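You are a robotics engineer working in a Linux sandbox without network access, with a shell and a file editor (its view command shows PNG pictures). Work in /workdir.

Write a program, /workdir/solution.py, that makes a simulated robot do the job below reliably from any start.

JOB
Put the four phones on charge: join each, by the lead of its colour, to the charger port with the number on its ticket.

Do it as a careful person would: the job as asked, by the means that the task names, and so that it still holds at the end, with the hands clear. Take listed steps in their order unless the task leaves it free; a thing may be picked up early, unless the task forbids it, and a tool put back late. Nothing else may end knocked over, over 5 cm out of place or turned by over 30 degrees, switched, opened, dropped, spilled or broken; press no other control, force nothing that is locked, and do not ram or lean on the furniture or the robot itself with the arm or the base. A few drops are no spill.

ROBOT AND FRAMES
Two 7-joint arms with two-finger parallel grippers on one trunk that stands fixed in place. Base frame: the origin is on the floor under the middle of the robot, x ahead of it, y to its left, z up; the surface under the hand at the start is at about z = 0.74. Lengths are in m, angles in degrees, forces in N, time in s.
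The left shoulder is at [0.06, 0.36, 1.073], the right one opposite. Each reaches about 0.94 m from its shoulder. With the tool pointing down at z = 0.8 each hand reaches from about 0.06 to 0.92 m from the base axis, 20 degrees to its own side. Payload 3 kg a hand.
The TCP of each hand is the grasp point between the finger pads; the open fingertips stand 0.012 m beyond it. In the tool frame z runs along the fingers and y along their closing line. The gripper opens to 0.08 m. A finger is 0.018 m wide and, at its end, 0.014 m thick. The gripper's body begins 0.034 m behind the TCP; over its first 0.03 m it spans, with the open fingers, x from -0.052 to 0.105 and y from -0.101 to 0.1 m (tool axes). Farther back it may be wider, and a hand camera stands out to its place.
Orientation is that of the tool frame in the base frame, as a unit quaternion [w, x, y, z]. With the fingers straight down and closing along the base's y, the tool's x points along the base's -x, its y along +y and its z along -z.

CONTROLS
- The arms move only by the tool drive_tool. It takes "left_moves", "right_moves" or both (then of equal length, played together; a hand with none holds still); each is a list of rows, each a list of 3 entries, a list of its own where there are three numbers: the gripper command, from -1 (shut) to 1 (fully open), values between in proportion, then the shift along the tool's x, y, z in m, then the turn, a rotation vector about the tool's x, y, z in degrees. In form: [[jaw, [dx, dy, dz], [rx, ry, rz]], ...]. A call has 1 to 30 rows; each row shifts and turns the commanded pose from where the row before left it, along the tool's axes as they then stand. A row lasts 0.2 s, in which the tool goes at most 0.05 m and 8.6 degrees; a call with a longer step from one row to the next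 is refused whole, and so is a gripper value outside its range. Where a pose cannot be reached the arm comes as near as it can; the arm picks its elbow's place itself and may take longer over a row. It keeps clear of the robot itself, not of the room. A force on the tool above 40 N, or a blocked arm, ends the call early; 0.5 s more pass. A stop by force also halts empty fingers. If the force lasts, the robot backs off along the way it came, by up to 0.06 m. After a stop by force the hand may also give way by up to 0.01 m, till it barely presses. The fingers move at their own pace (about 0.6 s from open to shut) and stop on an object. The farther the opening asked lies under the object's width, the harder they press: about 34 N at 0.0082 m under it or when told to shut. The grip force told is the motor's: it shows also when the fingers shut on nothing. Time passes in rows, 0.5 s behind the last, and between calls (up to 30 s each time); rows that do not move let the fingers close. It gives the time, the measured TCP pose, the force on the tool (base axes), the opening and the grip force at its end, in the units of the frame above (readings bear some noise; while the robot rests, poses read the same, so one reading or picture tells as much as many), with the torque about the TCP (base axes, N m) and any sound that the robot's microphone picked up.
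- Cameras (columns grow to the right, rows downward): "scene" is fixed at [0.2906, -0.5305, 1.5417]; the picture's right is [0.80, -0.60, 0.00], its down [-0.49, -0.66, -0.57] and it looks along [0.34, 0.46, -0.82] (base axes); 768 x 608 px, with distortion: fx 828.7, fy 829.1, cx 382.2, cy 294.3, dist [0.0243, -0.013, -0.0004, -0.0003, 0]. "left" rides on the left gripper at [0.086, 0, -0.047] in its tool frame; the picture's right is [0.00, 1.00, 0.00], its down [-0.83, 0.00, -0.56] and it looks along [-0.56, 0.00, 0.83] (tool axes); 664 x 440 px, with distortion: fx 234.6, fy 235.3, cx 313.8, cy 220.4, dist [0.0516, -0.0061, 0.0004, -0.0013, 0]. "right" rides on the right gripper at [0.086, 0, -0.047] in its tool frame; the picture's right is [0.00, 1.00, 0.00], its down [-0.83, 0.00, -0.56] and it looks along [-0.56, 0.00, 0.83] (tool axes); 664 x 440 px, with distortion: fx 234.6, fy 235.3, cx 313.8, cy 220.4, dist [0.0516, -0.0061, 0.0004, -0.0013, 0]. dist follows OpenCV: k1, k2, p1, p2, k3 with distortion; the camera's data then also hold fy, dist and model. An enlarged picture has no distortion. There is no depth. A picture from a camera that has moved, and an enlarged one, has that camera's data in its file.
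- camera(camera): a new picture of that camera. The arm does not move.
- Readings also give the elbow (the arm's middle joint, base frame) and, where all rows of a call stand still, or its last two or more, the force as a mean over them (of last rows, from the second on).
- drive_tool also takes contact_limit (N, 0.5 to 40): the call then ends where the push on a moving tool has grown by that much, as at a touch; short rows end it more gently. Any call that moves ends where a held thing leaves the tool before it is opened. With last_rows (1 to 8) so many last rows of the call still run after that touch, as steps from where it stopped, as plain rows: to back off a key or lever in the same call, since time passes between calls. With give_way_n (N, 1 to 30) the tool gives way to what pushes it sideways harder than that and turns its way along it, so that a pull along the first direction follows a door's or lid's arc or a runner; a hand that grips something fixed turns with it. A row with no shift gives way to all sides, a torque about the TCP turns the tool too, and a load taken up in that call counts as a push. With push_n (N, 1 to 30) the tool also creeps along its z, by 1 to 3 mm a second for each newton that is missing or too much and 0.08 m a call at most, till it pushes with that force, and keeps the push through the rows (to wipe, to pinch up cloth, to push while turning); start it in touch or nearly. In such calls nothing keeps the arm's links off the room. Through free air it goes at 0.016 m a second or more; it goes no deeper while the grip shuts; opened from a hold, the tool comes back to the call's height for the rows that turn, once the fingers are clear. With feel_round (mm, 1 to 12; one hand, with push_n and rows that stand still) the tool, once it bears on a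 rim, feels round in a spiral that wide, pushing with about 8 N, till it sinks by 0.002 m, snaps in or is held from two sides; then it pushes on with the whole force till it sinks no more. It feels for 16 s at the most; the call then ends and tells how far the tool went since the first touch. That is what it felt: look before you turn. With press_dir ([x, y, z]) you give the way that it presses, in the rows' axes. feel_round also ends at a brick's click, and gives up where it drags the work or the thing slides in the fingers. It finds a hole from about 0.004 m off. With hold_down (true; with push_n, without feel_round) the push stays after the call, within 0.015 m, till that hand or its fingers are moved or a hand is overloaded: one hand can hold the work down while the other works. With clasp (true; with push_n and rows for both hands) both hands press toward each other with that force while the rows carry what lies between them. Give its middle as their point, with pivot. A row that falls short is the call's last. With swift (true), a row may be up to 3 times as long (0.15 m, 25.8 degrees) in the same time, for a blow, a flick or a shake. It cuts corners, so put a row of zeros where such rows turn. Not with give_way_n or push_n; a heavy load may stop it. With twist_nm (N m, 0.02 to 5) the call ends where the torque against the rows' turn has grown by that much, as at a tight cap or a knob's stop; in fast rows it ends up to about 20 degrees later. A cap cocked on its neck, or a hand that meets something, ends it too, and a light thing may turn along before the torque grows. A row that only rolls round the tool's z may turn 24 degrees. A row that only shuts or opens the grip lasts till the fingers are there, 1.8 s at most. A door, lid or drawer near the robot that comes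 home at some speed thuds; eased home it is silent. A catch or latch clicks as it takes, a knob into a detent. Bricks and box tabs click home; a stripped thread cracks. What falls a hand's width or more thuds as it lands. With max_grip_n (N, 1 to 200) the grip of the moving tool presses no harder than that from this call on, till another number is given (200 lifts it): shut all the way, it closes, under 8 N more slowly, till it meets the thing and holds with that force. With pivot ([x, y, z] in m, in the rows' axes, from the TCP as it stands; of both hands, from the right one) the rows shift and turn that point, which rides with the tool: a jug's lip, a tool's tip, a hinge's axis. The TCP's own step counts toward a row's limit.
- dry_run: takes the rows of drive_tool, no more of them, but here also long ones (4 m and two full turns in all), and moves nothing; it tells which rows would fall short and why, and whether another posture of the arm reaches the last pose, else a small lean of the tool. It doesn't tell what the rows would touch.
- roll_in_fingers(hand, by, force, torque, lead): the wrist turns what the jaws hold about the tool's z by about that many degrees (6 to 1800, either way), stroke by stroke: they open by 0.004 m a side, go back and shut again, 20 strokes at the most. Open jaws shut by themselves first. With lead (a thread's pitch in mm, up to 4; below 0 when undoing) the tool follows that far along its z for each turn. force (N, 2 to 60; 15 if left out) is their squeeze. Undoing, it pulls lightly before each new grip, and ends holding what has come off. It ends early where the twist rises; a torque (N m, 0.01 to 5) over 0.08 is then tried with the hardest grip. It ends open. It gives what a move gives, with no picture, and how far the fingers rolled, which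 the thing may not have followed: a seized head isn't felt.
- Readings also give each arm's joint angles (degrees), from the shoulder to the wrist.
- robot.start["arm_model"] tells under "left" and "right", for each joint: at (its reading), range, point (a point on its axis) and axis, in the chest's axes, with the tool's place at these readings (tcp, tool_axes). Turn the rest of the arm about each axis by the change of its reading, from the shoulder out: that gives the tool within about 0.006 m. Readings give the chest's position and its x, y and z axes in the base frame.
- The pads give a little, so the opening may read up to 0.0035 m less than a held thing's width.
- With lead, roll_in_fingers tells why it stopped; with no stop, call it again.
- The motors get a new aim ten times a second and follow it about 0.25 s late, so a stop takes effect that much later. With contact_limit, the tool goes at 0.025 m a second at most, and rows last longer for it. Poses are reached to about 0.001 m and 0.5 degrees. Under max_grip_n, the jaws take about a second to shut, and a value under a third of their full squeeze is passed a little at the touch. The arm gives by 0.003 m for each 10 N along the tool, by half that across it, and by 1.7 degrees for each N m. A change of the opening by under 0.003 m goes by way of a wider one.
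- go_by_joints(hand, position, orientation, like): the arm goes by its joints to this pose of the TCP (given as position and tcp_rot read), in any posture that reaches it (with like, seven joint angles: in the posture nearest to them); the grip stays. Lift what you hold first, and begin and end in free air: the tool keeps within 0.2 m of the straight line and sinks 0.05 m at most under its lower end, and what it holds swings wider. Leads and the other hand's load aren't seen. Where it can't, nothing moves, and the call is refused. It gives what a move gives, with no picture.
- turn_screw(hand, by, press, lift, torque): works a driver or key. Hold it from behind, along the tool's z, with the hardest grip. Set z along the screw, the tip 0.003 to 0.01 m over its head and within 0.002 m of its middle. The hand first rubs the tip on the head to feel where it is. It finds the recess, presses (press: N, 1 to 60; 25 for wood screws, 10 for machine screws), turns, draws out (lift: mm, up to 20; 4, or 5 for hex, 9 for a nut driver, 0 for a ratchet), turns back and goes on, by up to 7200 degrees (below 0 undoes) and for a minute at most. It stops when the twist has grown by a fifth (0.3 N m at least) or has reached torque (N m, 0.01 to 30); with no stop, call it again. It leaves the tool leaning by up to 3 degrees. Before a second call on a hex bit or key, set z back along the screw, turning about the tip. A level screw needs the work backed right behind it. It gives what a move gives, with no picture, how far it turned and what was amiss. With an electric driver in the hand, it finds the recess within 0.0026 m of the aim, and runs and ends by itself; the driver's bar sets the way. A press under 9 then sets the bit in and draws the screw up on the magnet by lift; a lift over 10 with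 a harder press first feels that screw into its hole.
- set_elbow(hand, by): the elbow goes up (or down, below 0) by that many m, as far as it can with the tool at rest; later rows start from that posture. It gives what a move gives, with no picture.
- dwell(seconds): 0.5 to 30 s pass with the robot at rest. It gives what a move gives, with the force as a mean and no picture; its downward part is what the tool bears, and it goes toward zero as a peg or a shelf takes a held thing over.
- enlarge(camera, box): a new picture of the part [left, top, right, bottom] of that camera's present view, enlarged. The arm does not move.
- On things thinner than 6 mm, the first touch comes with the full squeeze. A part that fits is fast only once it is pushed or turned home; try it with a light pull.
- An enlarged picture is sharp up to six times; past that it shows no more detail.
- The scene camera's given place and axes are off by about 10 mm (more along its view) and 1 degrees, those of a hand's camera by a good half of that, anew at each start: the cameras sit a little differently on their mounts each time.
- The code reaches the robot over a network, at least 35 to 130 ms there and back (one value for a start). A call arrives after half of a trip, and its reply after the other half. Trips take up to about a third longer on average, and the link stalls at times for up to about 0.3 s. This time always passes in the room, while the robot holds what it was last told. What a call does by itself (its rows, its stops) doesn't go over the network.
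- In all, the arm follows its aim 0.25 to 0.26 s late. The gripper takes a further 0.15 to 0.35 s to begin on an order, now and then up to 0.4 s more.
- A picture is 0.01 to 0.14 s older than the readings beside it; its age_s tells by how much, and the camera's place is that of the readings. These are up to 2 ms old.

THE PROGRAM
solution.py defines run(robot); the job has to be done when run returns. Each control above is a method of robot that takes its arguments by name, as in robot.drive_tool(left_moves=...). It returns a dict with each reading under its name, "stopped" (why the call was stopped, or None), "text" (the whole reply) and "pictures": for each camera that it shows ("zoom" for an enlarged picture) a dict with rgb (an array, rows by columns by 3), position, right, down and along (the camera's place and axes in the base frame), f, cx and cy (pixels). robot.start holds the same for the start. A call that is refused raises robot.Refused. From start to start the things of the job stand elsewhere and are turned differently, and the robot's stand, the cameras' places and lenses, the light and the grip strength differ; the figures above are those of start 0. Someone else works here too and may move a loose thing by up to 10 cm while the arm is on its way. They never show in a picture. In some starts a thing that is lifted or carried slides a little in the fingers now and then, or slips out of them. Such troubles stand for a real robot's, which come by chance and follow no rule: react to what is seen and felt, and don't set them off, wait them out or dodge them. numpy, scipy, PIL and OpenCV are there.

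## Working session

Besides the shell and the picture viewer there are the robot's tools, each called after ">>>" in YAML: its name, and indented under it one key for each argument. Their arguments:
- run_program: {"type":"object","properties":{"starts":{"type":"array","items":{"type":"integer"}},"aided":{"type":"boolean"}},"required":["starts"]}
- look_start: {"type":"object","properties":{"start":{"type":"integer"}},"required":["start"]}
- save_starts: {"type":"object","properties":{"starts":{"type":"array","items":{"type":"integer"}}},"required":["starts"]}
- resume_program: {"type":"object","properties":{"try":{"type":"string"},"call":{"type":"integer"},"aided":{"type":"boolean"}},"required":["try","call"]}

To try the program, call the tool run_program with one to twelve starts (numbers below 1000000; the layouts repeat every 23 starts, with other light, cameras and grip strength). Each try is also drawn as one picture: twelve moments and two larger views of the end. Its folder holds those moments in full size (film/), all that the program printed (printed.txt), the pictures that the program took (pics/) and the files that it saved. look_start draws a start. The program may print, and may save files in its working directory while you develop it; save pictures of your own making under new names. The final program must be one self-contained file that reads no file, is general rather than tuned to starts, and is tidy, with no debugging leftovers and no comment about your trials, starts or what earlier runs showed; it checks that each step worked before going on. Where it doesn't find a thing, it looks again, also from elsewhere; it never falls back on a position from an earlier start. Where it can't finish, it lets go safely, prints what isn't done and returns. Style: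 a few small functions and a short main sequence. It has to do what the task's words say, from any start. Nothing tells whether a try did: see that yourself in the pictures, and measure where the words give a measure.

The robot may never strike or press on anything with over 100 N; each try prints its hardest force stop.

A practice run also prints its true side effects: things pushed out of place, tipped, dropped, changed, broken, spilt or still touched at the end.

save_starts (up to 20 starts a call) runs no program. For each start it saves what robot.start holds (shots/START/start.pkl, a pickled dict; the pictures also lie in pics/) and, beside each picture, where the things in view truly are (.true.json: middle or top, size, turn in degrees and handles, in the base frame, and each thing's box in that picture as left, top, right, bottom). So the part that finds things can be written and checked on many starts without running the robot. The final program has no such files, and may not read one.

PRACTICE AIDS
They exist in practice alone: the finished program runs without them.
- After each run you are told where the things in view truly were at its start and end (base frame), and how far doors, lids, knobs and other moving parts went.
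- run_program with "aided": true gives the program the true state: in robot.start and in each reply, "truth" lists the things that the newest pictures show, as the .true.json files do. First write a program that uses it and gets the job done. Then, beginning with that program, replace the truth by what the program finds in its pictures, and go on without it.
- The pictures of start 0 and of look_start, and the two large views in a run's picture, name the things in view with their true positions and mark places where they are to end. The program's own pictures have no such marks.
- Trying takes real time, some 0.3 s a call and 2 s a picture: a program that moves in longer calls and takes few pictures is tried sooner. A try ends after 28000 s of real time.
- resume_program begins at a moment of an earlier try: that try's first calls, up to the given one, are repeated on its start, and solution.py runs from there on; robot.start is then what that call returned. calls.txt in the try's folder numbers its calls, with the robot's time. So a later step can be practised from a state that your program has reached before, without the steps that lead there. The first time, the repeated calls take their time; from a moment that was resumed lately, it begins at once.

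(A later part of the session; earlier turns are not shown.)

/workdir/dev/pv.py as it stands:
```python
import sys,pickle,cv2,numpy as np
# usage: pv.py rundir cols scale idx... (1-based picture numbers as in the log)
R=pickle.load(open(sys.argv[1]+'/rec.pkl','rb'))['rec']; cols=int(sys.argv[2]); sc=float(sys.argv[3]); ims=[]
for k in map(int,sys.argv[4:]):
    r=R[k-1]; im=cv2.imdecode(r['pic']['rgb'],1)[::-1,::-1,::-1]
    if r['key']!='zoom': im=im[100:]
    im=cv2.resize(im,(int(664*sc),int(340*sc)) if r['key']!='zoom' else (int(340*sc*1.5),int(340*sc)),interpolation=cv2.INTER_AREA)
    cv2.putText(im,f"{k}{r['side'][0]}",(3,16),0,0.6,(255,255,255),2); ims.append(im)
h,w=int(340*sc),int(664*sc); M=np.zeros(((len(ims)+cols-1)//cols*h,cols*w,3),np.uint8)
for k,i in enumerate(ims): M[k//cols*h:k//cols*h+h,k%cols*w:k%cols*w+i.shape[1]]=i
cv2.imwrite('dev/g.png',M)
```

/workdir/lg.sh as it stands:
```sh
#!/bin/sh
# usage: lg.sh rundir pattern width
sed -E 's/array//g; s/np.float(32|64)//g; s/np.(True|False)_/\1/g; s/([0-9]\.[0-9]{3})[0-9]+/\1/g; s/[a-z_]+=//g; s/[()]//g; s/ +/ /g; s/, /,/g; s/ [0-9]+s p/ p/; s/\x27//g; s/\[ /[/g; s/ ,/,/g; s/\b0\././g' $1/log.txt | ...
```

```bash
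cd /workdir && cat src/e_act.py src/z_main.py dev/hook.py
```

```text
# ---------------------------------------------------------------- choosing a grasp

@dataclass
class Grasp:
    cost: float
    position: np.ndarray
    angles: tuple
    width: float  # of what the fingers take
    opening: float  # of the jaws on the way down
    yaw: float  # the way from the fingers to the plug's tongue
    ahead: float  # how far that way the plug's middle is
    draw: np.ndarray  # shift along the table that frees the plug before it is lifted
    hold: np.ndarray = None  # how the plug will sit in the fingers, if it can go into its port that way


HAND_BODY = np.vstack([box_points((-0.021, 0.021), (-0.101, 0.101), (-0.044, -0.034)),
                       box_points((-0.053, -0.03), (-0.02, 0.02), (-0.06, -0.052)),
                       box_points((0.076, 0.108), (-0.014, 0.014), (-0.06, -0.04))])
CLEAN = 20  # a grasp that costs less is free of other leads and fit for plugging in


def hand_is_clear(hand, rack, position, angles, opening, margin=0.003):
    """Whether the arm reaches the pose, with hand and fingers clear of the table and the rack."""
    fingers = [box_points((-0.009, 0.009), (-opening / 2 - out, opening / 2 + out), (z, z))
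               for out, z in ((0.014, 0.012), (0.017, -0.01), (0.026, -0.03))]
    points = position + np.vstack([HAND_BODY, *fingers]) @ tool_axes(*angles).T
    below = rack.height(points, margin)
    return (hand.spare_reach(position, angles) > 0.012
            and np.all(points[:, 2] - hand.table >= np.where(below > 0, below + 0.002, -0.001)))


def wrist_yaw(hand, position, yaw):
    """That direction as the angle to which the wrist can turn, or None."""
    x, y, _ = position - hand.shoulder
    inward = -hand.side * (yaw - np.degrees(np.arctan2(y, x)))
    turn = (inward + 105) % 360 - 105
    return yaw - hand.side * (turn - inward) if turn < 190 else None


def area(plan, layer, spot, yaw, xs, ys):
    """Square millimetres of a layer within a rectangle about the spot, and within its mirror image."""
    points = box_points(xs, ys, (0, 0), 0.001)
    points = turned(np.vstack([points, points * [1, -1, 1]]), yaw) + [*spot[:2], plan.origin[2]]
    return np.sum(plan.at(layer, points) > 0.5)


def clutter_cost(plan, others, spot, yaw, inner, opening):
    """What it costs that leads lie under the fingers, or that other leads lie between them."""
    under = area(plan, plan.clutter, spot, yaw, (-0.01, 0.01), (inner, opening / 2 + 0.015))
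    between = area(plan, others, spot, yaw, (-0.01, 0.01), (0, inner))
    unseen = area(plan, ~plan.seen, spot, yaw, (-0.01, 0.01), (inner, opening / 2 + 0.015))
    return 2 * max(0, under + between - 3) + unseen / 40


def fingertips_down(hand, spot, angles, opening, gap):
    """The grasp point's place at which the fingertips stand at spot, gap above the table."""
    lowest = np.abs(tool_axes(*angles)[2, :2]) @ [0.009, opening / 2 + 0.014]
    return np.array([*spot[:2], hand.table + gap + lowest]) - 0.012 * tool_axes(*angles)[:, 2]


def seated_pose(hand, rack, plug, hold):
    """The hand's position and angles when the plug, held like that, is in its port."""
    angles = (rack.yaw, hold[2], 0)
    middle = rack.port(*plug.name, hand) - BODY[plug.kind][0] / 2 * rack.inward
    return middle - tool_axes(*angles) @ [hold[0], 0, hold[1]], angles


def can_insert(hand, rack, plug, hold):
    return (-5 < hold[2] < 32
            and hand_is_clear(hand, rack, *seated_pose(hand, rack, plug, hold), BODY[plug.kind][1], margin=0.0005))


def body_grasps(hand, rack, plug, plan):
    """Ways to take a plug by its body."""
    width, others = BODY[plug.kind][2 if plug.on_edge else 1], plan.others(plug.colour)
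    crossed = area(plan, others, plug.place, plug.yaw, (0, 0.024), (0, width / 2)) > 8
    for turn, pitch, back in product((0, 12, -12, 24, -24, 180, 165, 195), (PITCH, 17, 3), (0.003, 0, 0.006, 0.01)):
        spot = plug.place - back * heading(plug.yaw)
        yaw = wrist_yaw(hand, spot, plug.yaw + turn)
        if yaw is None:
            continue
        angles, skew = (yaw, pitch, 0), abs(np.sin(np.radians(turn)))
        position, opening = fingertips_down(hand, spot, angles, 0.0008), width + 0.007 + 0.03 * skew
        if hand_is_clear(hand, rack, position, angles, opening):
            x, _, z = (plug.place - position) @ tool_axes(*angles)
            hold = np.array([x, z, pitch])
            fit = abs(turn) < 90 and not plug.on_edge and can_insert(hand, rack, plug, hold)
            cost = (clutter_cost(plan, others, spot, yaw, width / 2 + 0.002 + 0.014 * skew, opening)
                    + 30 * skew + 25 * (not fit) + abs(pitch - PITCH) / 3 + 800 * abs(back - 0.003) + 8 * crossed)
            yield Grasp(cost, position, angles, width, opening, yaw - 180 * (abs(turn) > 90), back,
                        -0.035 * crossed * heading(plug.yaw), hold if fit else None)


def lead_grasps(hand, rack, plug, plan):
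    """Ways to take the lead behind a plug that is covered or out of the fingers' reach."""
    own, others, way = plan.colours[plug.colour], plan.others(plug.colour), way_along(plan, plug.colour, plug.place)
    depth = cv2.distanceTransform((own > 0.5).astype(np.uint8), cv2.DIST_L2, 3)
    ridge = (depth > 0) & (depth >= cv2.dilate(depth, np.ones((3, 3)))) & (way > 0.017) & (way < 0.25)
    lines = np.linspace(-0.009, 0.009, 13)[:, None, None] * [heading(yaw) for yaw in range(0, 360, 6)]
    for _, (row, column) in dict(zip(np.round(way[ridge] / 0.003), np.argwhere(ridge))).items():
        spot, ahead = plan.place(row, column), way[row, column]
        nearer = plan.at(way, spot + lines[-3]) < plan.at(way, spot + lines[2])
        along = 6.0 * np.argmax(plan.at(cv2.blur(own, (3, 3)), spot + lines).sum(0) + 0.1 * nearer)
        away = spot - plug.place
        draw = away * min(0.11, 0.045 + ahead - np.linalg.norm(away)) / np.linalg.norm(away) * [1, 1, 0]
        for turn, pitch in product((0, 180), (PITCH, 0, 20)):
            yaw = wrist_yaw(hand, spot, along + turn)
            position = fingertips_down(hand, spot, (yaw or 0, pitch, 0), 0.0003)
            if yaw is not None and hand_is_clear(hand, rack, position, (yaw, pitch, 0), 0.015):
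                cost = 28 + 150 * ahead + turn / 30 + clutter_cost(plan, others, spot, yaw, 0.005, 0.015)
                yield Grasp(cost, position, (yaw, pitch, 0), 0.004, 0.015, yaw - turn, ahead, draw)
                break


def cheapest(grasps):
    return min(grasps, key=lambda grasp: grasp.cost, default=None)


# ---------------------------------------------------------------- handling plugs

def pick_up(hand, rack, grasp):
    """Lower the open fingers, shut them if they came down freely, and lift what they hold."""
    hand.jaw = grasp.opening / 0.04 - 1
    hand.move(np.array([*grasp.position[:2], hand.table + CARRY_HEIGHT]), grasp.angles)
    for height, tolerance in ((0.02, 0.0015), (0.004, 0.0008)):
        hand.move(grasp.position + height * UP, step=0.02)
        hand.settle(grasp.position + height * UP, tolerance)
    free = hand.force
    hand.move(grasp.position)
    note("down", (hand.position - grasp.position) * 1000, hand.force, free)
    if hand.force[2] > 3 and hand.position[2] > grasp.position[2] + 0.0015:
        raise Trouble("the fingers came down on something")
    hand.grip(0)
    note("gripped", hand.opening, hand.force)
    if not max(0.001, grasp.width - 0.0035) < hand.opening < grasp.width + 0.0045:
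        hand.grip(grasp.opening)
        raise Trouble("the fingers shut on something other than expected")
    drawn = hand.position + grasp.draw + 0.006 * UP
    if grasp.draw.any() and hand_is_clear(hand, rack, drawn, grasp.angles, grasp.width):
        hand.move(drawn, step=0.012)
    hand.rise(step=0.015)


def carry(hand, rack, position, angles):
    """Take what is held to a place in front of the rack, going round the rack's ends."""
    held, too_near = hand.opening, rack.local(hand.position)[0] + 0.07
    if too_near > 0.01 and np.linalg.norm(position - hand.position) > 0.1:
        hand.move(hand.position - too_near * rack.inward, step=0.02)
    hand.move(position, angles, step=0.02)
    if hand.opening < max(0.001, held - 0.003):
        raise Trouble("the plug slipped out of the fingers")


def measure_hold(hand, rack, plug, hold):
    """How the plug sits in the fingers, seen against the table in front of its port; None if it doesn't show."""
    angles, port = (rack.yaw, -18, 0), rack.port(*plug.name)
    for aside in (0, 0.025, -0.025):
        place = port - 0.11 * rack.inward + aside * rack.left + 0.035 * UP
        carry(hand, rack, hand.within_reach(place, angles), angles)
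        seen = see_hold(hand.look(hand.grip_box), plug, hold)
        if seen is not None:
            return seen
    return None


def push_home(hand, rack, plug, hold, aim):
    """Line the plug up with its port, aim to the left and up from there, and push; whether it snapped in."""
    home, angles = seated_pose(hand, rack, plug, hold)
    ready = home - (TONGUE[plug.kind] + 0.005) * rack.inward + aim[0] * rack.left + aim[1] * UP
    above = ready + 0.035 * UP - 0.003 * rack.inward
    carry(hand, rack, above, angles)
    hand.settle(above, 0.002)
    hand.move(ready, step=0.015)
    hand.settle(ready, 0.0006)
    before = hand.position - home
    reply = hand.move(hand.position + (TONGUE[plug.kind] + 0.014) * rack.inward, step=0.002, contact_limit=18)
    note("push", before * 1000, (hand.position - home) * 1000, "snap" in reply["text"], hand.force)
    if "snap" in reply["text"]:
        return True
    hand.move(ready, step=0.005)
    hand.move(above, step=0.015)
    return False


def let_go(hand):
    hand.grip(min(0.08, hand.opening + 0.007))
    hand.rise(step=0.012)


def insert(hand, rack, plug, hold):
    """Put the held plug into its port; whether that worked. If not, it is still held."""
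    for aim in ((0, 0.0007), (0, 0.002), (0, -0.001), (0.0017, 0.0007), (-0.0017, 0.0007)):
        hold = measure_hold(hand, rack, plug, hold)
        if hold is None or not can_insert(hand, rack, plug, hold):
            return False
        if push_home(hand, rack, plug, hold, aim):
            rack.seated.add(plug.name)
            let_go(hand)
            return True
    return False


def free_spot(hands, rack, plans, plug, partner):
    """A bare place for a plug, tongue toward the rack, that all these hands can get at."""
    rooms = {plan: cv2.distanceTransform(((plan.clutter < 0.5) & plan.seen).astype(np.uint8), cv2.DIST_L2, 3) * plan.pixel
             for plan in plans}
    outline = turned(box_points((-0.022, 0.014), (-0.018, 0.018), (0, 0), 0.006), rack.yaw)

    def cost(spot):
        plan = nearest_plan(plans, spot)
        room = plan.at(rooms[plan], spot + outline).min()
        way = np.linalg.norm(spot - plug.place) + np.linalg.norm(spot - rack.port(*plug.name))
        stretch = max(0.0, np.linalg.norm(spot - partner) - SPAN)
        return -min(room, 0.015) + 0.02 * way + 0.5 * stretch + 0.03 * abs(rack.local(spot)[0] + 0.1)

    corner = np.array([*rack.middle[:2], hands[0].table + 0.004])
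    angles = (rack.yaw, PITCH, 0)
    for spot in sorted(corner + turned(box_points((-0.17, -0.07), (-0.36, 0.36), (0, 0)), rack.yaw), key=cost):
        if all(hand.spare_reach(spot + 0.01 * UP, angles) > 0.04 for hand in hands):
            return spot
    raise Trouble("there is no room to lay the plug down")


def lay_down(hand, rack, spot, grasp):
    """Lay the held plug at spot, turned toward the rack as far as the wrist allows."""
    turn = grasp.angles[0] - grasp.yaw
    for yaw in sorted(rack.yaw + np.arange(-180, 180, 15), key=lambda yaw: abs(yaw - rack.yaw)):
        fingers = spot - grasp.ahead * heading(yaw)
        angles = (wrist_yaw(hand, fingers, yaw + turn), grasp.angles[1], 0)
        if angles[0] is not None:
            position = fingertips_down(hand, fingers, angles, 0.002)
            if hand_is_clear(hand, rack, position, angles, grasp.opening):
                trail = min(0.04, grasp.ahead) * heading(yaw)
                carry(hand, rack, np.array([*(position + trail)[:2], hand.table + CARRY_HEIGHT]), angles)
                return set_down(hand, position)
    raise Trouble("the hand has no room to lay the plug down")


def set_down(hand, position):
    hand.move(position + 0.008 * UP, step=0.015)
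    hand.move(position, step=0.002, contact_limit=6)
    let_go(hand)


def come_free(hand, rack):
    """After a trouble: set down whatever the hand holds, in front of the rack, and lift the hand."""
    if hand.jaw == -1 and hand.opening > 0.001:
        depth, left = rack.local(hand.position)
        spot = rack.middle + np.clip(depth, -0.17, -0.11) * rack.inward + left * rack.left
        position = fingertips_down(hand, spot, hand.angles, hand.opening, 0.002)
        hand.move(np.array([*position[:2], hand.position[2] + 0.005]), step=0.015)
        set_down(hand, position)
    elif hand.jaw == -1:
        let_go(hand)
    hand.rise()


# ---------------------------------------------------------------- the job

def reach_at(hand, place, yaw):
    return hand.spare_reach(place + 0.01 * UP, (yaw, PITCH, 0))


def hands_for(hands, rack, plug):
    """The hand that is to pick a plug up, and the one that is to plug it in."""
    to_port = {hand: reach_at(hand, rack.port(*plug.name) - 0.018 * rack.inward, rack.yaw) for hand in hands}
    to_plug = {hand: reach_at(hand, plug.place, plug.yaw) for hand in hands}
    best = max(hands, key=lambda hand: min(to_port[hand], to_plug[hand]))
    if min(to_port[best], to_plug[best]) > 0.018:
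        return best, best
    return max(hands, key=to_plug.get), max(hands, key=to_port.get)


def next_plug(hands, rack, plans, plugs):
    """Of a lead's loose plugs, the wide one, unless only the narrow one lies free."""
    def is_blocked(plug):
        plan = nearest_plan(plans, plug.place)
        return clutter_cost(plan, plan.others(plug.colour), plug.place - 0.003 * heading(plug.yaw), plug.yaw,
                            BODY[plug.kind][1] / 2 + 0.003, BODY[plug.kind][1] + 0.004) > 2 * CLEAN

    return min(plugs.values(), key=lambda plug: (is_blocked(plug), plug.kind != "wide"))


def places_of(plans, colour):
    return [plan.place(*pixel) for plan in plans for pixel in np.argwhere(plan.colours[colour] > 0.8)[::5]]


def lost_end(plans, rack, colour):
    """A stand-in for a plug that doesn't show: the far end of what shows of its lead."""
    kind = next(kind for kind in BODY if (colour, kind) not in rack.seated)
    start = rack.port(colour, "wide" if kind == "narrow" else "narrow")
    places = places_of(plans, colour)
    if not places:
        raise Trouble(f"the {colour} lead is not to be seen")
    return Plug(colour, kind, max(places, key=lambda place: np.linalg.norm(place - start)), rack.yaw)


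def work_on(hands, rack, plans, colour, setbacks):
    """Bring one of a lead's plugs a step on: into its port, or to where it can be taken better."""
    plugs = find_plugs(plans, rack, colour)
    note("== survey", colour, setbacks, [(p.kind, p.place, p.yaw, round(float(p.misfit), 2)) for p in plugs.values()])
    if not plugs and setbacks < 2:
        raise Trouble(f"no loose {colour} plug is to be seen")
    sought = next_plug(hands, rack, plans, plugs) if plugs else lost_end(plans, rack, colour)
    hand, taker = hands_for(hands, rack, sought)
    hands[hand is hands[0]].park()
    plug, plan = look_closely(hand, rack, sought)
    if plug is None and setbacks < 2:
        raise Trouble(f"the {sought.kind} {colour} plug is not where it was")
    grasps = list(body_grasps(hand, rack, plug, plan)) if plug else []
    plug = plug or sought
    if setbacks or all(grasp.cost > CLEAN for grasp in grasps):
        grasps += [*lead_grasps(hand, rack, plug, plan), *lead_grasps(hand, rack, plug, nearest_plan(plans, plug.place))]
    if not grasps:
        raise Trouble(f"the fingers can't get at the {plug.kind} {colour} plug")
    chance = np.random.default_rng(setbacks)  # the more setbacks, the more another grasp gets its turn
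    grasp = min(grasps, key=lambda grasp: grasp.cost + 8 * max(0, setbacks - 1) * chance.random())
    note("grasp", hand.name, grasp)
    pick_up(hand, rack, grasp)
    if grasp.hold is None or abs(hand.opening - grasp.width + 0.0007) > 0.0015 or not insert(hand, rack, plug, grasp.hold):
        other = "wide" if plug.kind == "narrow" else "narrow"
        partner = rack.port(colour, other) if (colour, other) in rack.seated else plugs.get(other, plug).place
        spot = free_spot([hand, hands_for(hands, rack, plug)[1]], rack, plans, plug, partner)
        note("lay", spot)
        lay_down(hand, rack, spot, grasp)


def lead_order(plans, rack):
    """The colours, those first whose leads lie nearest to where they belong."""
    def way(colour):
        middle = (rack.port(colour, "wide") + rack.port(colour, "narrow")) / 2
        places = places_of(plans, colour)
        return np.linalg.norm(np.median(places, axis=0) - middle) if places else np.inf

    return sorted(HUES, key=way)


def connect_leads(robot, hands, rack):
    """Work on the leads until a fresh look shows all plugs in their ports, or nothing helps any more."""
    order, setbacks = None, Counter()
    shifts, colour = [(0, 0), (-0.04, 0.05), (0.03, -0.08), (-0.08, -0.03), (0.02, 0.12)], None
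    for _ in range(60):
        try:
            plans = survey(hands, rack, shifts[max(0, setbacks[colour] - 1) % len(shifts)])
            rack.seated = {name for name in rack.seated if shows_seated(plans, rack, *name)}
            order = order or lead_order(plans, rack)
            todo = [colour for colour in order if any((colour, kind) not in rack.seated for kind in BODY)]
            colour = min(todo, key=lambda colour: setbacks[colour] // 5, default=None)
            if colour is None or setbacks[colour] >= 15:
                return
            done = len(rack.seated)
            work_on(hands, rack, plans, colour, setbacks[colour])
            setbacks[colour] = 0 if len(rack.seated) > done else setbacks[colour] + 1
        except (Trouble, robot.Refused) as trouble:
            note("TROUBLE", trouble)
            setbacks[colour] += 1
            for hand in hands:
                come_free(hand, rack)


def run(robot):
    hands = [Hand(robot, "left"), Hand(robot, "right")]
    rack = study_rack(hands, 0)
    _STATE["rack"] = dict(rack.__dict__); _STATE["ports"] = [h.ports for h in hands]
    connect_leads(robot, hands, rack)
    note("END", len(rack.seated), set(product(HUES, BODY)) - rack.seated)
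    for hand in hands:
        hand.park()
import pickle as _pk, os as _os, traceback as _tb
np.set_printoptions(suppress=True, precision=4, linewidth=200)
_LOG = [None]; _REC = []; _CLOCK = [0, 0]
def _fmt(a):
    if isinstance(a, (float, np.floating)): return f'{a:.4g}'
    if isinstance(a, dict): return '{' + ', '.join(f'{k}: {_fmt(v)}' for k, v in a.items()) + '}'
    return ' '.join(str(a).split())
def note(*a):
    if _LOG[0]: _LOG[0].write(f'[{_CLOCK[1]} {_CLOCK[0]:.0f}s p{len(_REC)}] ' + ' '.join(_fmt(x) for x in a) + '\n')
    else: print(*[_fmt(x) for x in a])
TRUTH = {}
class _Spy:
    def __init__(s, r): s.r = r; s.start = r.start; s.Refused = r.Refused
    def __getattr__(s, n):
        def f(**kw):
            r = getattr(s.r, n)(**kw); _CLOCK[0] = r.get('clock', _CLOCK[0]); _CLOCK[1] += 1
            for t in r.get('truth', []) or []: TRUTH[t['name']] = t
            for k, p in (r.get('pictures') or {}).items():
                h = _HANDS.get(kw.get('camera'))
                _REC.append(dict(pic=dict(p, rgb=cv2.imencode('.png', p['rgb'])[1]), key=k, side=kw.get('camera'), truth=r.get('truth'), call=_CLOCK[1],
                                 hand=h and {a: getattr(h, a) for a in ('mount', 'grey', 'table', 'position', 'axes', 'opening', 'angles')}))
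            if r.get('stopped') and 'as much as was asked' not in r['stopped']: note('STOPPED', r['stopped'])
            heard = [l for l in r.get('text', '').split('\n') if l.startswith('heard') or 'short' in l or 'reach' in l]
            if heard and heard != ['heard: snap']: note('TEXT', heard)
            return r
        return f
_HANDS = {}; _STATE = {}
_hinit = Hand.__init__
def _hi(s, robot, name): _hinit(s, robot, name); _HANDS[name] = s
Hand.__init__ = _hi
_run = run
def run(robot):
    _LOG[0] = open('log.txt', 'w', buffering=1)
    try: _run(_Spy(robot))
    except Exception: note('CRASH', _tb.format_exc()); raise
    finally: _pk.dump(dict(rec=_REC, state=_STATE), open('rec.pkl', 'wb'))
def TRUTHOF(p):
    t = TRUTH.get(f'{p.kind} {p.colour} plug')
    return t and ('TRUE', (np.array(t['centre']) - p.place) * 1000, (t['yaw'] + 90 - p.yaw + 180) % 360 - 180, t['tilt'], t['foot_top_z'])
def HELDTRUTH(h, p):
    t = TRUTH.get(f'{p.kind} {p.colour} plug')
    return t and ('TRUE', (np.array(t['centre']) - h.position) @ h.axes * 1000, t['tilt'], t['yaw'] + 90)
def SHOW(view, outs):
    im = view.rgb.astype(np.uint8).copy()
    for P in outs: cv2.polylines(im, [(cv2.convexHull(P.astype(np.float32)) * 16).astype(np.int32)], True, (255, 255, 255), 1, 8, 4)
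    if _LOG[0]: cv2.imwrite(f'fit_{len(_REC):03d}.jpg', im[:, :, ::-1])
    else: SHOWN.append(im)
SHOWN = []
```

```bash
cd /workdir && ./lg.sh runs/013_start0 "==|down|gripped|hold|push|TROUBLE|TEXT|STOP" 200 | head -70; cat dev/x1.py dev/exp_head.py
```

```text
[13 p4] == green,wide 10 0 .004
[17 p4] down [.433 -.305 -.254] [-.1 .1 -.3] [-1.3 .1 -.5]
[18 p4] gripped .015 [.7 .5 .2]
[22 p5] hold [-2.703 13.426 9.582] from [-2.578 14.650 10. ] .065 TRUE,[-2.799,.252,12.862],62,.0
[31 p5] push [-13.997 -.397 1.328] [1.002 .502 .828] True [-1.6 .1 -.6]
[40 p7] == green,narrow 10 0 .004
[45 p7] down [.450 -.300 .445] [.4 -.3 .7] [-.6 .1 . ]
[46 p7] gripped .011 [. .2 -.3]
[50 p8] hold [-2.748 13.461 11.536] from [-2.578 14.650 10. ] .087 TRUE,[-1.915,-.148,12.729],62,.0
[54 p8] push [-11.437 -.304 .558] [.262 -.104 .458] True [-3.2 2. .7]
[63 p10] == red,narrow 3 0 .004
[68 p10] down [.678 -.508 .704] [.3 -.3 . ] [.2 -.5 -.1]
[69 p10] gripped .011 [.5 -.9 -.3]
[73 p11] hold [-2.927 13.679 4.337] from [-2.939 13.226 3. ] .026 TRUE,[-1.360,.426,14.175],69,.0
[77 p11] push [-11.902 .202 1.032] [1.197 -.098 .032] True [-.3 -.5 -.2]
[86 p13] == red,wide 10 7 .000
[90 p13] down [.057 .119 .470] [.7 1.3 1.8] [-.7 1.1 1.3]
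[91 p13] gripped .014 [.1 .6 1.4]
[93 p13] TEXT [heard: pop]
[95 p14] hold [-2.721 12.351 4.220] from [-2.703 13.946 10. ] .439 TRUE,[-1.901,-.601,14.626],62,2.0
[100 p14] push [-13.982 .261 .973] [-7.282 -.738 2.773] False [-3.1 1.7 3.1]
[105 p15] hold [-2.636 11.653 -.928] from [-2.721 12.351 4.220] .289 TRUE,[-2.317,-.029,14.481],64,2.0
[110 p15] push [-13.858 .462 1.896] [-7.158 -1.037 1.296] False [-4. . .3]
[115 p16] hold [-2.605 12.928 3.064] from [-2.636 11.653 -.928] .226 TRUE,[-1.254,.174,13.870],65,2.0
[121 p16] push [-13.412 .162 -1.479] [-7.312 .362 -1.679] False [-3.1 .8 -.2]
[126 p17] hold [-2.602 12.904 2.853] from [-2.605 12.928 3.064] .000 TRUE,[-1.346,-.527,13.741],65,1.0
[130 p17] push [-14.063 1.762 .732] [1.536 .062 1.132] True [-2.7 -.4 2.1]
[139 p19] == blue,wide 17 0 .004
[144 p19] down [-.759 .751 .152] [.8 .2 -.3] [-.3 -.4 -1.2]
[145 p19] gripped .014 [.1 . -.2]
[149 p20] hold [-1.916 15.900 16.184] from [-1.924 15.967 17. ] .006 TRUE,[-2.176,-.468,16.548],55,-1.0
[153 p20] push [-13.983 -.233 1.07 ] [.116 -.233 .77 ] True [-1.4 1.2 .1]
[162 p22] == yellow,narrow 10 -7 .000
[167 p22] down [-.57 -.666 -.218] [-1.3 .2 4. ] [-.2 -.3 .1]
[168 p22] gripped .011 [-.9 -.6 .4]
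[172 p23] hold [-2.858 13.049 11.680] from [-2.745 13.708 10. ] .049 TRUE,[-3.230,.323,13.463],62,-2.0
def _run(robot):
    hands, rack = restore(robot, '012_start0')
    plans = survey(hands, rack, (0, 0))
    for name, pitch, roll, gap in ((('green','wide'),10,0,.0046),(('green','narrow'),10,0,.0046),(('red','narrow'),3,0,.0046),(('red','wide'),10,7,.0008),(('blue','wide'),17,0,.0046),(('yellow','narrow'),10,-7,.0008)):
      try:
        plans = survey(hands, rack, (0, 0))
        plug = find_plugs(plans, rack, name[0])[name[1]]
        hand = hands_for(hands, rack, plug)[0]; hands[hand is hands[0]].park()
        w = BODY[plug.kind][1]; angles = (plug.yaw, pitch, roll)
        pos = fingertips_down(hand, plug.place - 0.003 * heading(plug.yaw), angles, w + .007, gap)
        x, _, z = (plug.place - pos) @ tool_axes(*angles)
        g = Grasp(0, pos, angles, w, w + .007, plug.yaw, 0.003, np.zeros(3), np.array([x, z, pitch]))
        note('==', name, pitch, roll, gap)
        pick_up(hand, rack, g)
        if not insert(hand, rack, plug, g.hold): come_free(hand, rack)
      except Trouble as t:
        note('TROUBLE', t); come_free(hand, rack)
def restore(robot, rundir, seated=()):
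    R = _pk.load(open(f'/workdir/runs/{rundir}/rec.pkl', 'rb'))
    hands = [Hand(robot, 'left'), Hand(robot, 'right')]
    rack = Rack(**R['state']['rack']); rack.seated = set(seated)
    for h, ports in zip(hands, R['state']['ports']):
        r = [r for r in R['rec'] if r['side'] == h.name][-1]
        h.mount, h.grey, h.table, h.ports = r['hand']['mount'], r['hand']['grey'], r['hand']['table'], ports
        r = [r for r in R['rec'] if r['side'] == h.name and r['key'] != 'zoom'][-1]
        p = dict(r['pic']); p['rgb'] = cv2.imdecode(p['rgb'], 1); v = View(p, h); v.tool_place, v.tool_axes = r['hand']['position'], r['hand']['axes']
        column, row = v.pixels(v.from_tool(np.array([-0.002, 0, 0.009]))).astype(int).tolist()
        h.grip_box = [column - 66, row - 44, column + 66, row + 44]
        h.angles = h.measured_angles(0); h.jaw = min(1, h.opening / 0.04 - 1)
    _STATE['rack'] = dict(rack.__dict__); _STATE['ports'] = [h.ports for h in hands]
    return hands, rack
def TT(name):
    t = TRUTH.get(f'{name[1]} {name[0]} plug'); return t and (t['centre'], t['yaw'] + 90, t['tilt'], t['foot_top_z'])
```

```bash
cd /workdir && sed -n 85,97p runs/013_start0/calls.txt | cut -c1-330; ls runs/013_start0 runs/013_start0/film; python dev/pv.py runs/013_start0 2 1.0 11 12 13 14
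```

```text
85 109.5 s camera
86 111.9 s drive_tool
87 114.3 s drive_tool
88 115.7 s drive_tool
89 116.6 s drive_tool
90 117.5 s drive_tool
91 118.5 s drive_tool
92 120.3 s drive_tool
93 123.2 s drive_tool
94 124.3 s dwell
95 124.4 s enlarge
96 126.0 s drive_tool
97 127.2 s drive_tool
runs/013_start0:
calls.txt
film
film.png
fit_005.jpg
fit_008.jpg
fit_011.jpg
fit_014.jpg
fit_015.jpg
fit_016.jpg
fit_017.jpg
fit_020.jpg
fit_023.jpg
log.txt
pics
printed.txt
rec.pkl
solution.py

runs/013_start0/film:
00_0s.png
01_19s.png
02_37s.png
03_55s.png
04_74s.png
05_93s.png
06_103s.png
07_123s.png
08_147s.png
09_174s.png
10_206s.png
11_239s.png
```

View /workdir/dev/g.png

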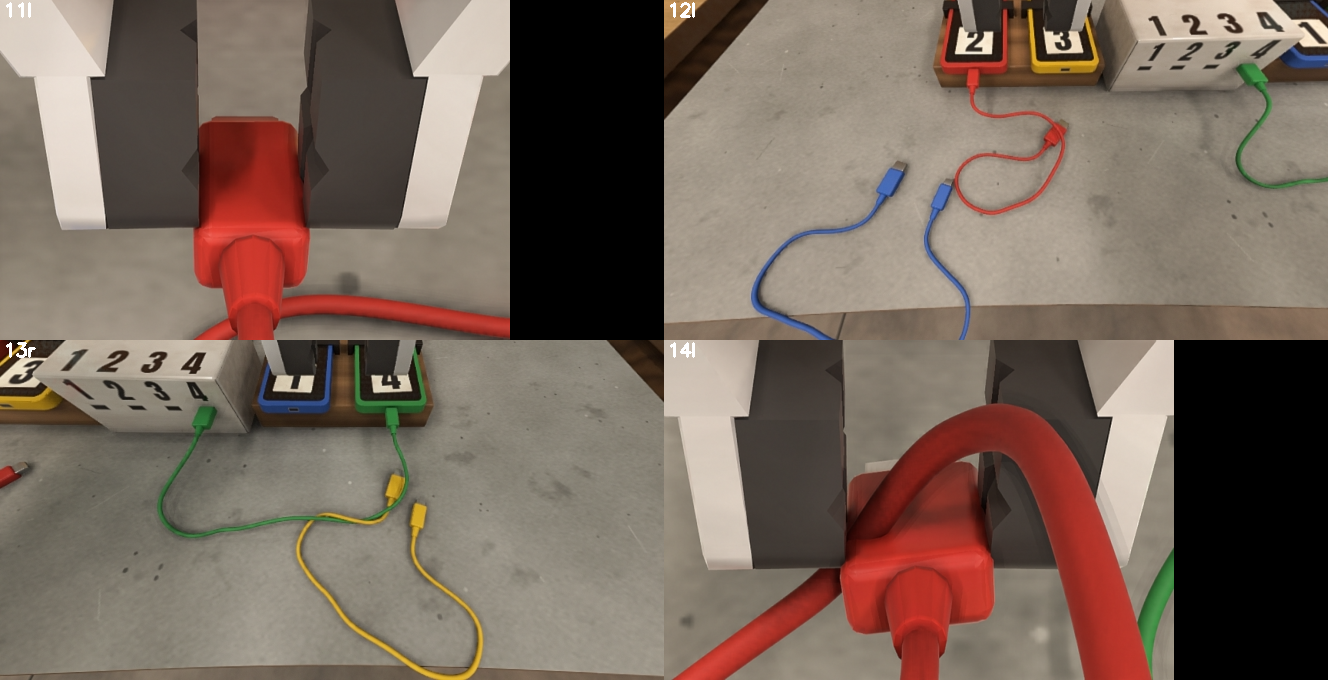

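```bash
cd /workdir && python dev/t6.py | cut -c1-200; cat dev/off.py; cat lg.sh mk.sh mkx.sh; ls runs
```

```text
 0 x=0.77 c=-0.04  B -112, 328,-17 -130, 275,-17 R  -61, 152,-36  -94, 106,-36 G -128, -48, 37  -72, -90, 34 Y  -69,-217,-21 -103,-271,-23
 1 x=0.76 c=-0.09  B  -92, 252,  7  -86, 196,  7 R  -63, 109,  3  -61,  53,  3 G  -94, -90,  4 -106,-160, -5 Y -111,-270,-17 -128,-324,-16
 2 x=0.77 c=-0.04  B  -41, 340, 12  -30, 285, 12 R  -60, 104,-10  -70,  49,-10 G  -79, -29, 22  -59, -81, 22 Y   43,-344,-23   21,-395,-23
 3 x=0.77 c=-0.04  B  -43, 319, -9  -52, 264, -9 R  -75,  59,-36 -108,  14,-36 G  -71, -62, 18  -54,-115, 18 Y   -1,-354, 31   28,-401, 31
 4 x=0.76 c=-0.03  B    9, 331,-24  -14, 280,-24 R  -97, 167, 18  -71, 114, 19 G -101, -40,-38 -139, -88,-37 Y  -10,-303, 35   22,-349, 35
 5 x=0.77 c=-0.04  B   42, 383,-33   12, 336,-33 R  -88,  71,-15 -103,  17,-15 G  -59, -41,-18  -76, -94,-18 Y  -30,-222, 13  -18,-277, 13
 6 x=0.76 c=-0.10  B  -47, 345,-15  -62, 291,-15 R -127,  89, 24 -103,  38, 24 G  -48, -53,-31  -76,-102,-31 Y  -33,-183,-37  -67,-227,-37
 7 x=0.76 c=-0.04  B -118, 271,  7 -111, 216,  7 R  -52,  54,  9  -43,   0,  9 G  -69, -49,-30 -100, -97,-31 Y  -16,-180,  5  -12,-236,  5
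 8 x=0.75 c=-0.04  B  -57, 299, 20  -38, 247, 20 R  -71,  74, 19  -53,  21, 19 G -136, -88, 35 -103,-134, 35 Y   73,-325, -3   70,-381, -3
 9 x=0.77 c=-0.09  B -104, 373, 17 -113, 305, 11 R  -50, 162,-37  -84, 121,-36 G  -46, -92,  4  -42,-148,  4 Y  -78,-213,-22 -105,-260,-28
10 x=0.76 c=-0.04  B -146, 277, 30 -118, 234, 28 R  -89, 112,-29 -117,  63,-29 G  -16,-144,  5  -12,-200,  5 Y  -71,-249,-18 -101,-294,-19
11 x=0.76 c=-0.04  B  -89, 277,  3  -86, 222,  2 R  -90, 166, 32  -61, 119, 32 G  -90, -76,-23 -112,-128,-23 Y  -85,-308, 37  -53,-353, 37
12 x=0.77 c=-0.04  B  -72, 262,  0  -75, 194,  2 R -123,  77,-38 -159,  33,-38 G -124, -36, 26  -99, -86, 26 Y   63,-363,-13   51,-418,-13
13 x=0.78 c=-0.04  B  -72, 248,  6  -67, 193,  6 R  -77, 143, 37  -45,  98, 37 G  -77,  18,  3  -74, -37,  3 Y -130,-222, -2 -132,-278, -2
14 x=0.77 c=-0.09  B  -68, 403, -3  -71, 347, -3 R  -50, 178,  7  -43, 123,  7 G  -77,  30, 14  -64, -23, 15 Y   85,-340,-16   69,-394,-16
15 x=0.77 c=-0.10  B  -48, 319,-28  -74, 270,-28 R  -75, 129,-17  -92,  76,-17 G  -59,-120,  3  -57,-176,  3 Y  -17,-322,  6  -11,-378,  6
16 x=0.76 c=-0.02  B  -60, 293,  4  -56, 237,  4 R -117,  89, 21  -94,  41, 23 G  -45, -72,-30  -74,-120,-31 Y  -49,-324,-36  -81,-371,-36
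17 x=0.76 c=-0.09  B  -31, 298,-24  -55, 247,-24 R  -76, 167, 17  -61, 114, 16 G  -82, -28, -9  -92, -84, -9 Y  -78,-332,-14  -91,-386,-14
18 x=0.76 c=-0.04  B   28, 393,  8   35, 338,  8 R  -67, 188, 18  -50, 134, 18 G  -98, -34,  2  -97, -90,  2 Y -137,-235,  9 -128,-291,  9
19 x=0.77 c=-0.14  B -154, 368, 38 -120, 324, 38 R -102, 122, 17  -86,  68, 17 G  -62,-110,-34  -92,-156,-34 Y  -42,-248,-32  -71,-296,-32
20 x=0.77 c=-0.05  B -169, 322, 33 -139, 275, 33 R  -35, 157, 32  -11, 110, 33 G  -49,  64,  8  -41,   8,  8 Y   17,-344,-28   -9,-392,-28
21 x=0.75 c=-0.04  B  -56, 333,-14  -71, 279,-15 R  -33, 217, -1  -34, 162, -1 G  -45,-149, 15  -31,-203, 15 Y -148,-264, 24 -124,-316, 25
22 x=0.77 c=+0.06  B -132, 288, 39  -96, 245, 39 R  -77,  58, 31  -51,  10, 30 G  -44, -77, -6  -52,-132, -8 Y  -91,-310,-26 -117,-361,-26
import glob,pickle,types,sys,json
exec(''.join(open(f).read() for f in sorted(glob.glob('/workdir/src/*.py')))+open('/workdir/dev/hook.py').read())
def fake(side,**k):
    h=Hand.__new__(Hand); h.name=side; h.side=1 if side=='left' else -1; h.shoulder=np.array([0.06,0.36*h.side,1.073]); h.__dict__.update(k); return h
def load(d):
    R=pickle.load(open(f'{d}/rec.pkl','rb')); V=[]
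    for r in R['rec']:
        p=dict(r['pic']); p['rgb']=cv2.imdecode(p['rgb'],1)
        v=View(p,fake(r['side'],**r['hand']),r['key']=='zoom'); v.truth={t['name']:t for t in r['truth'] or []}; v.zoom=r['key']=='zoom'; v.call=r['call']; V.append(v)
    return V,R['state']
def save(im,name='dev/g.png'): cv2.imwrite(name,np.clip(im,0,255).astype(np.uint8)[:,:,::-1] if im.ndim==3 else np.clip(im,0,255).astype(np.uint8))
def tile(ims,cols):
    h=max(i.shape[0] for i in ims); w=max(i.shape[1] for i in ims); M=np.zeros(((len(ims)+cols-1)//cols*h,cols*w,3),np.float32)
    for k,i in enumerate(ims): M[k//cols*h:k//cols*h+i.shape[0],k%cols*w:k%cols*w+i.shape[1]]=i if i.ndim==3 else i[...,None]
    return M
#!/bin/sh
# usage: lg.sh rundir pattern width
sed -E 's/array//g; s/np.float(32|64)//g; s/np.(True|False)_/\1/g; s/([0-9]\.[0-9]{3})[0-9]+/\1/g; s/[a-z_]+=//g; s/[()]//g; s/ +/ /g; s/, /,/g; s/ [0-9]+s p/ p/; s/\x27//g; s/\[ /[/g; s/ ,/,/g; s/\b0\././g' $1/log.txt | grep -E "${2:-.}" | grep -v "TEXT .*out of reach.*row 1 row" | uniq -f2 | cut -c1-${3:-160}
cat src/*.py dev/hook.py > solution.py; python3 -c "import ast;ast.parse(open('solution.py').read())"
cat src/*.py dev/hook.py dev/exp_head.py $1 > solution.py; python3 -c "import ast;ast.parse(open('solution.py').read())"
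002_start1
004_start0
005_start0
005_start19
005_start20
005_start8
006_start19
007_start19
008_start0
009_start0
010_start0
010_start19
010_start8
011_start0
012_start0
012_start1
012_start2
013_start0
```

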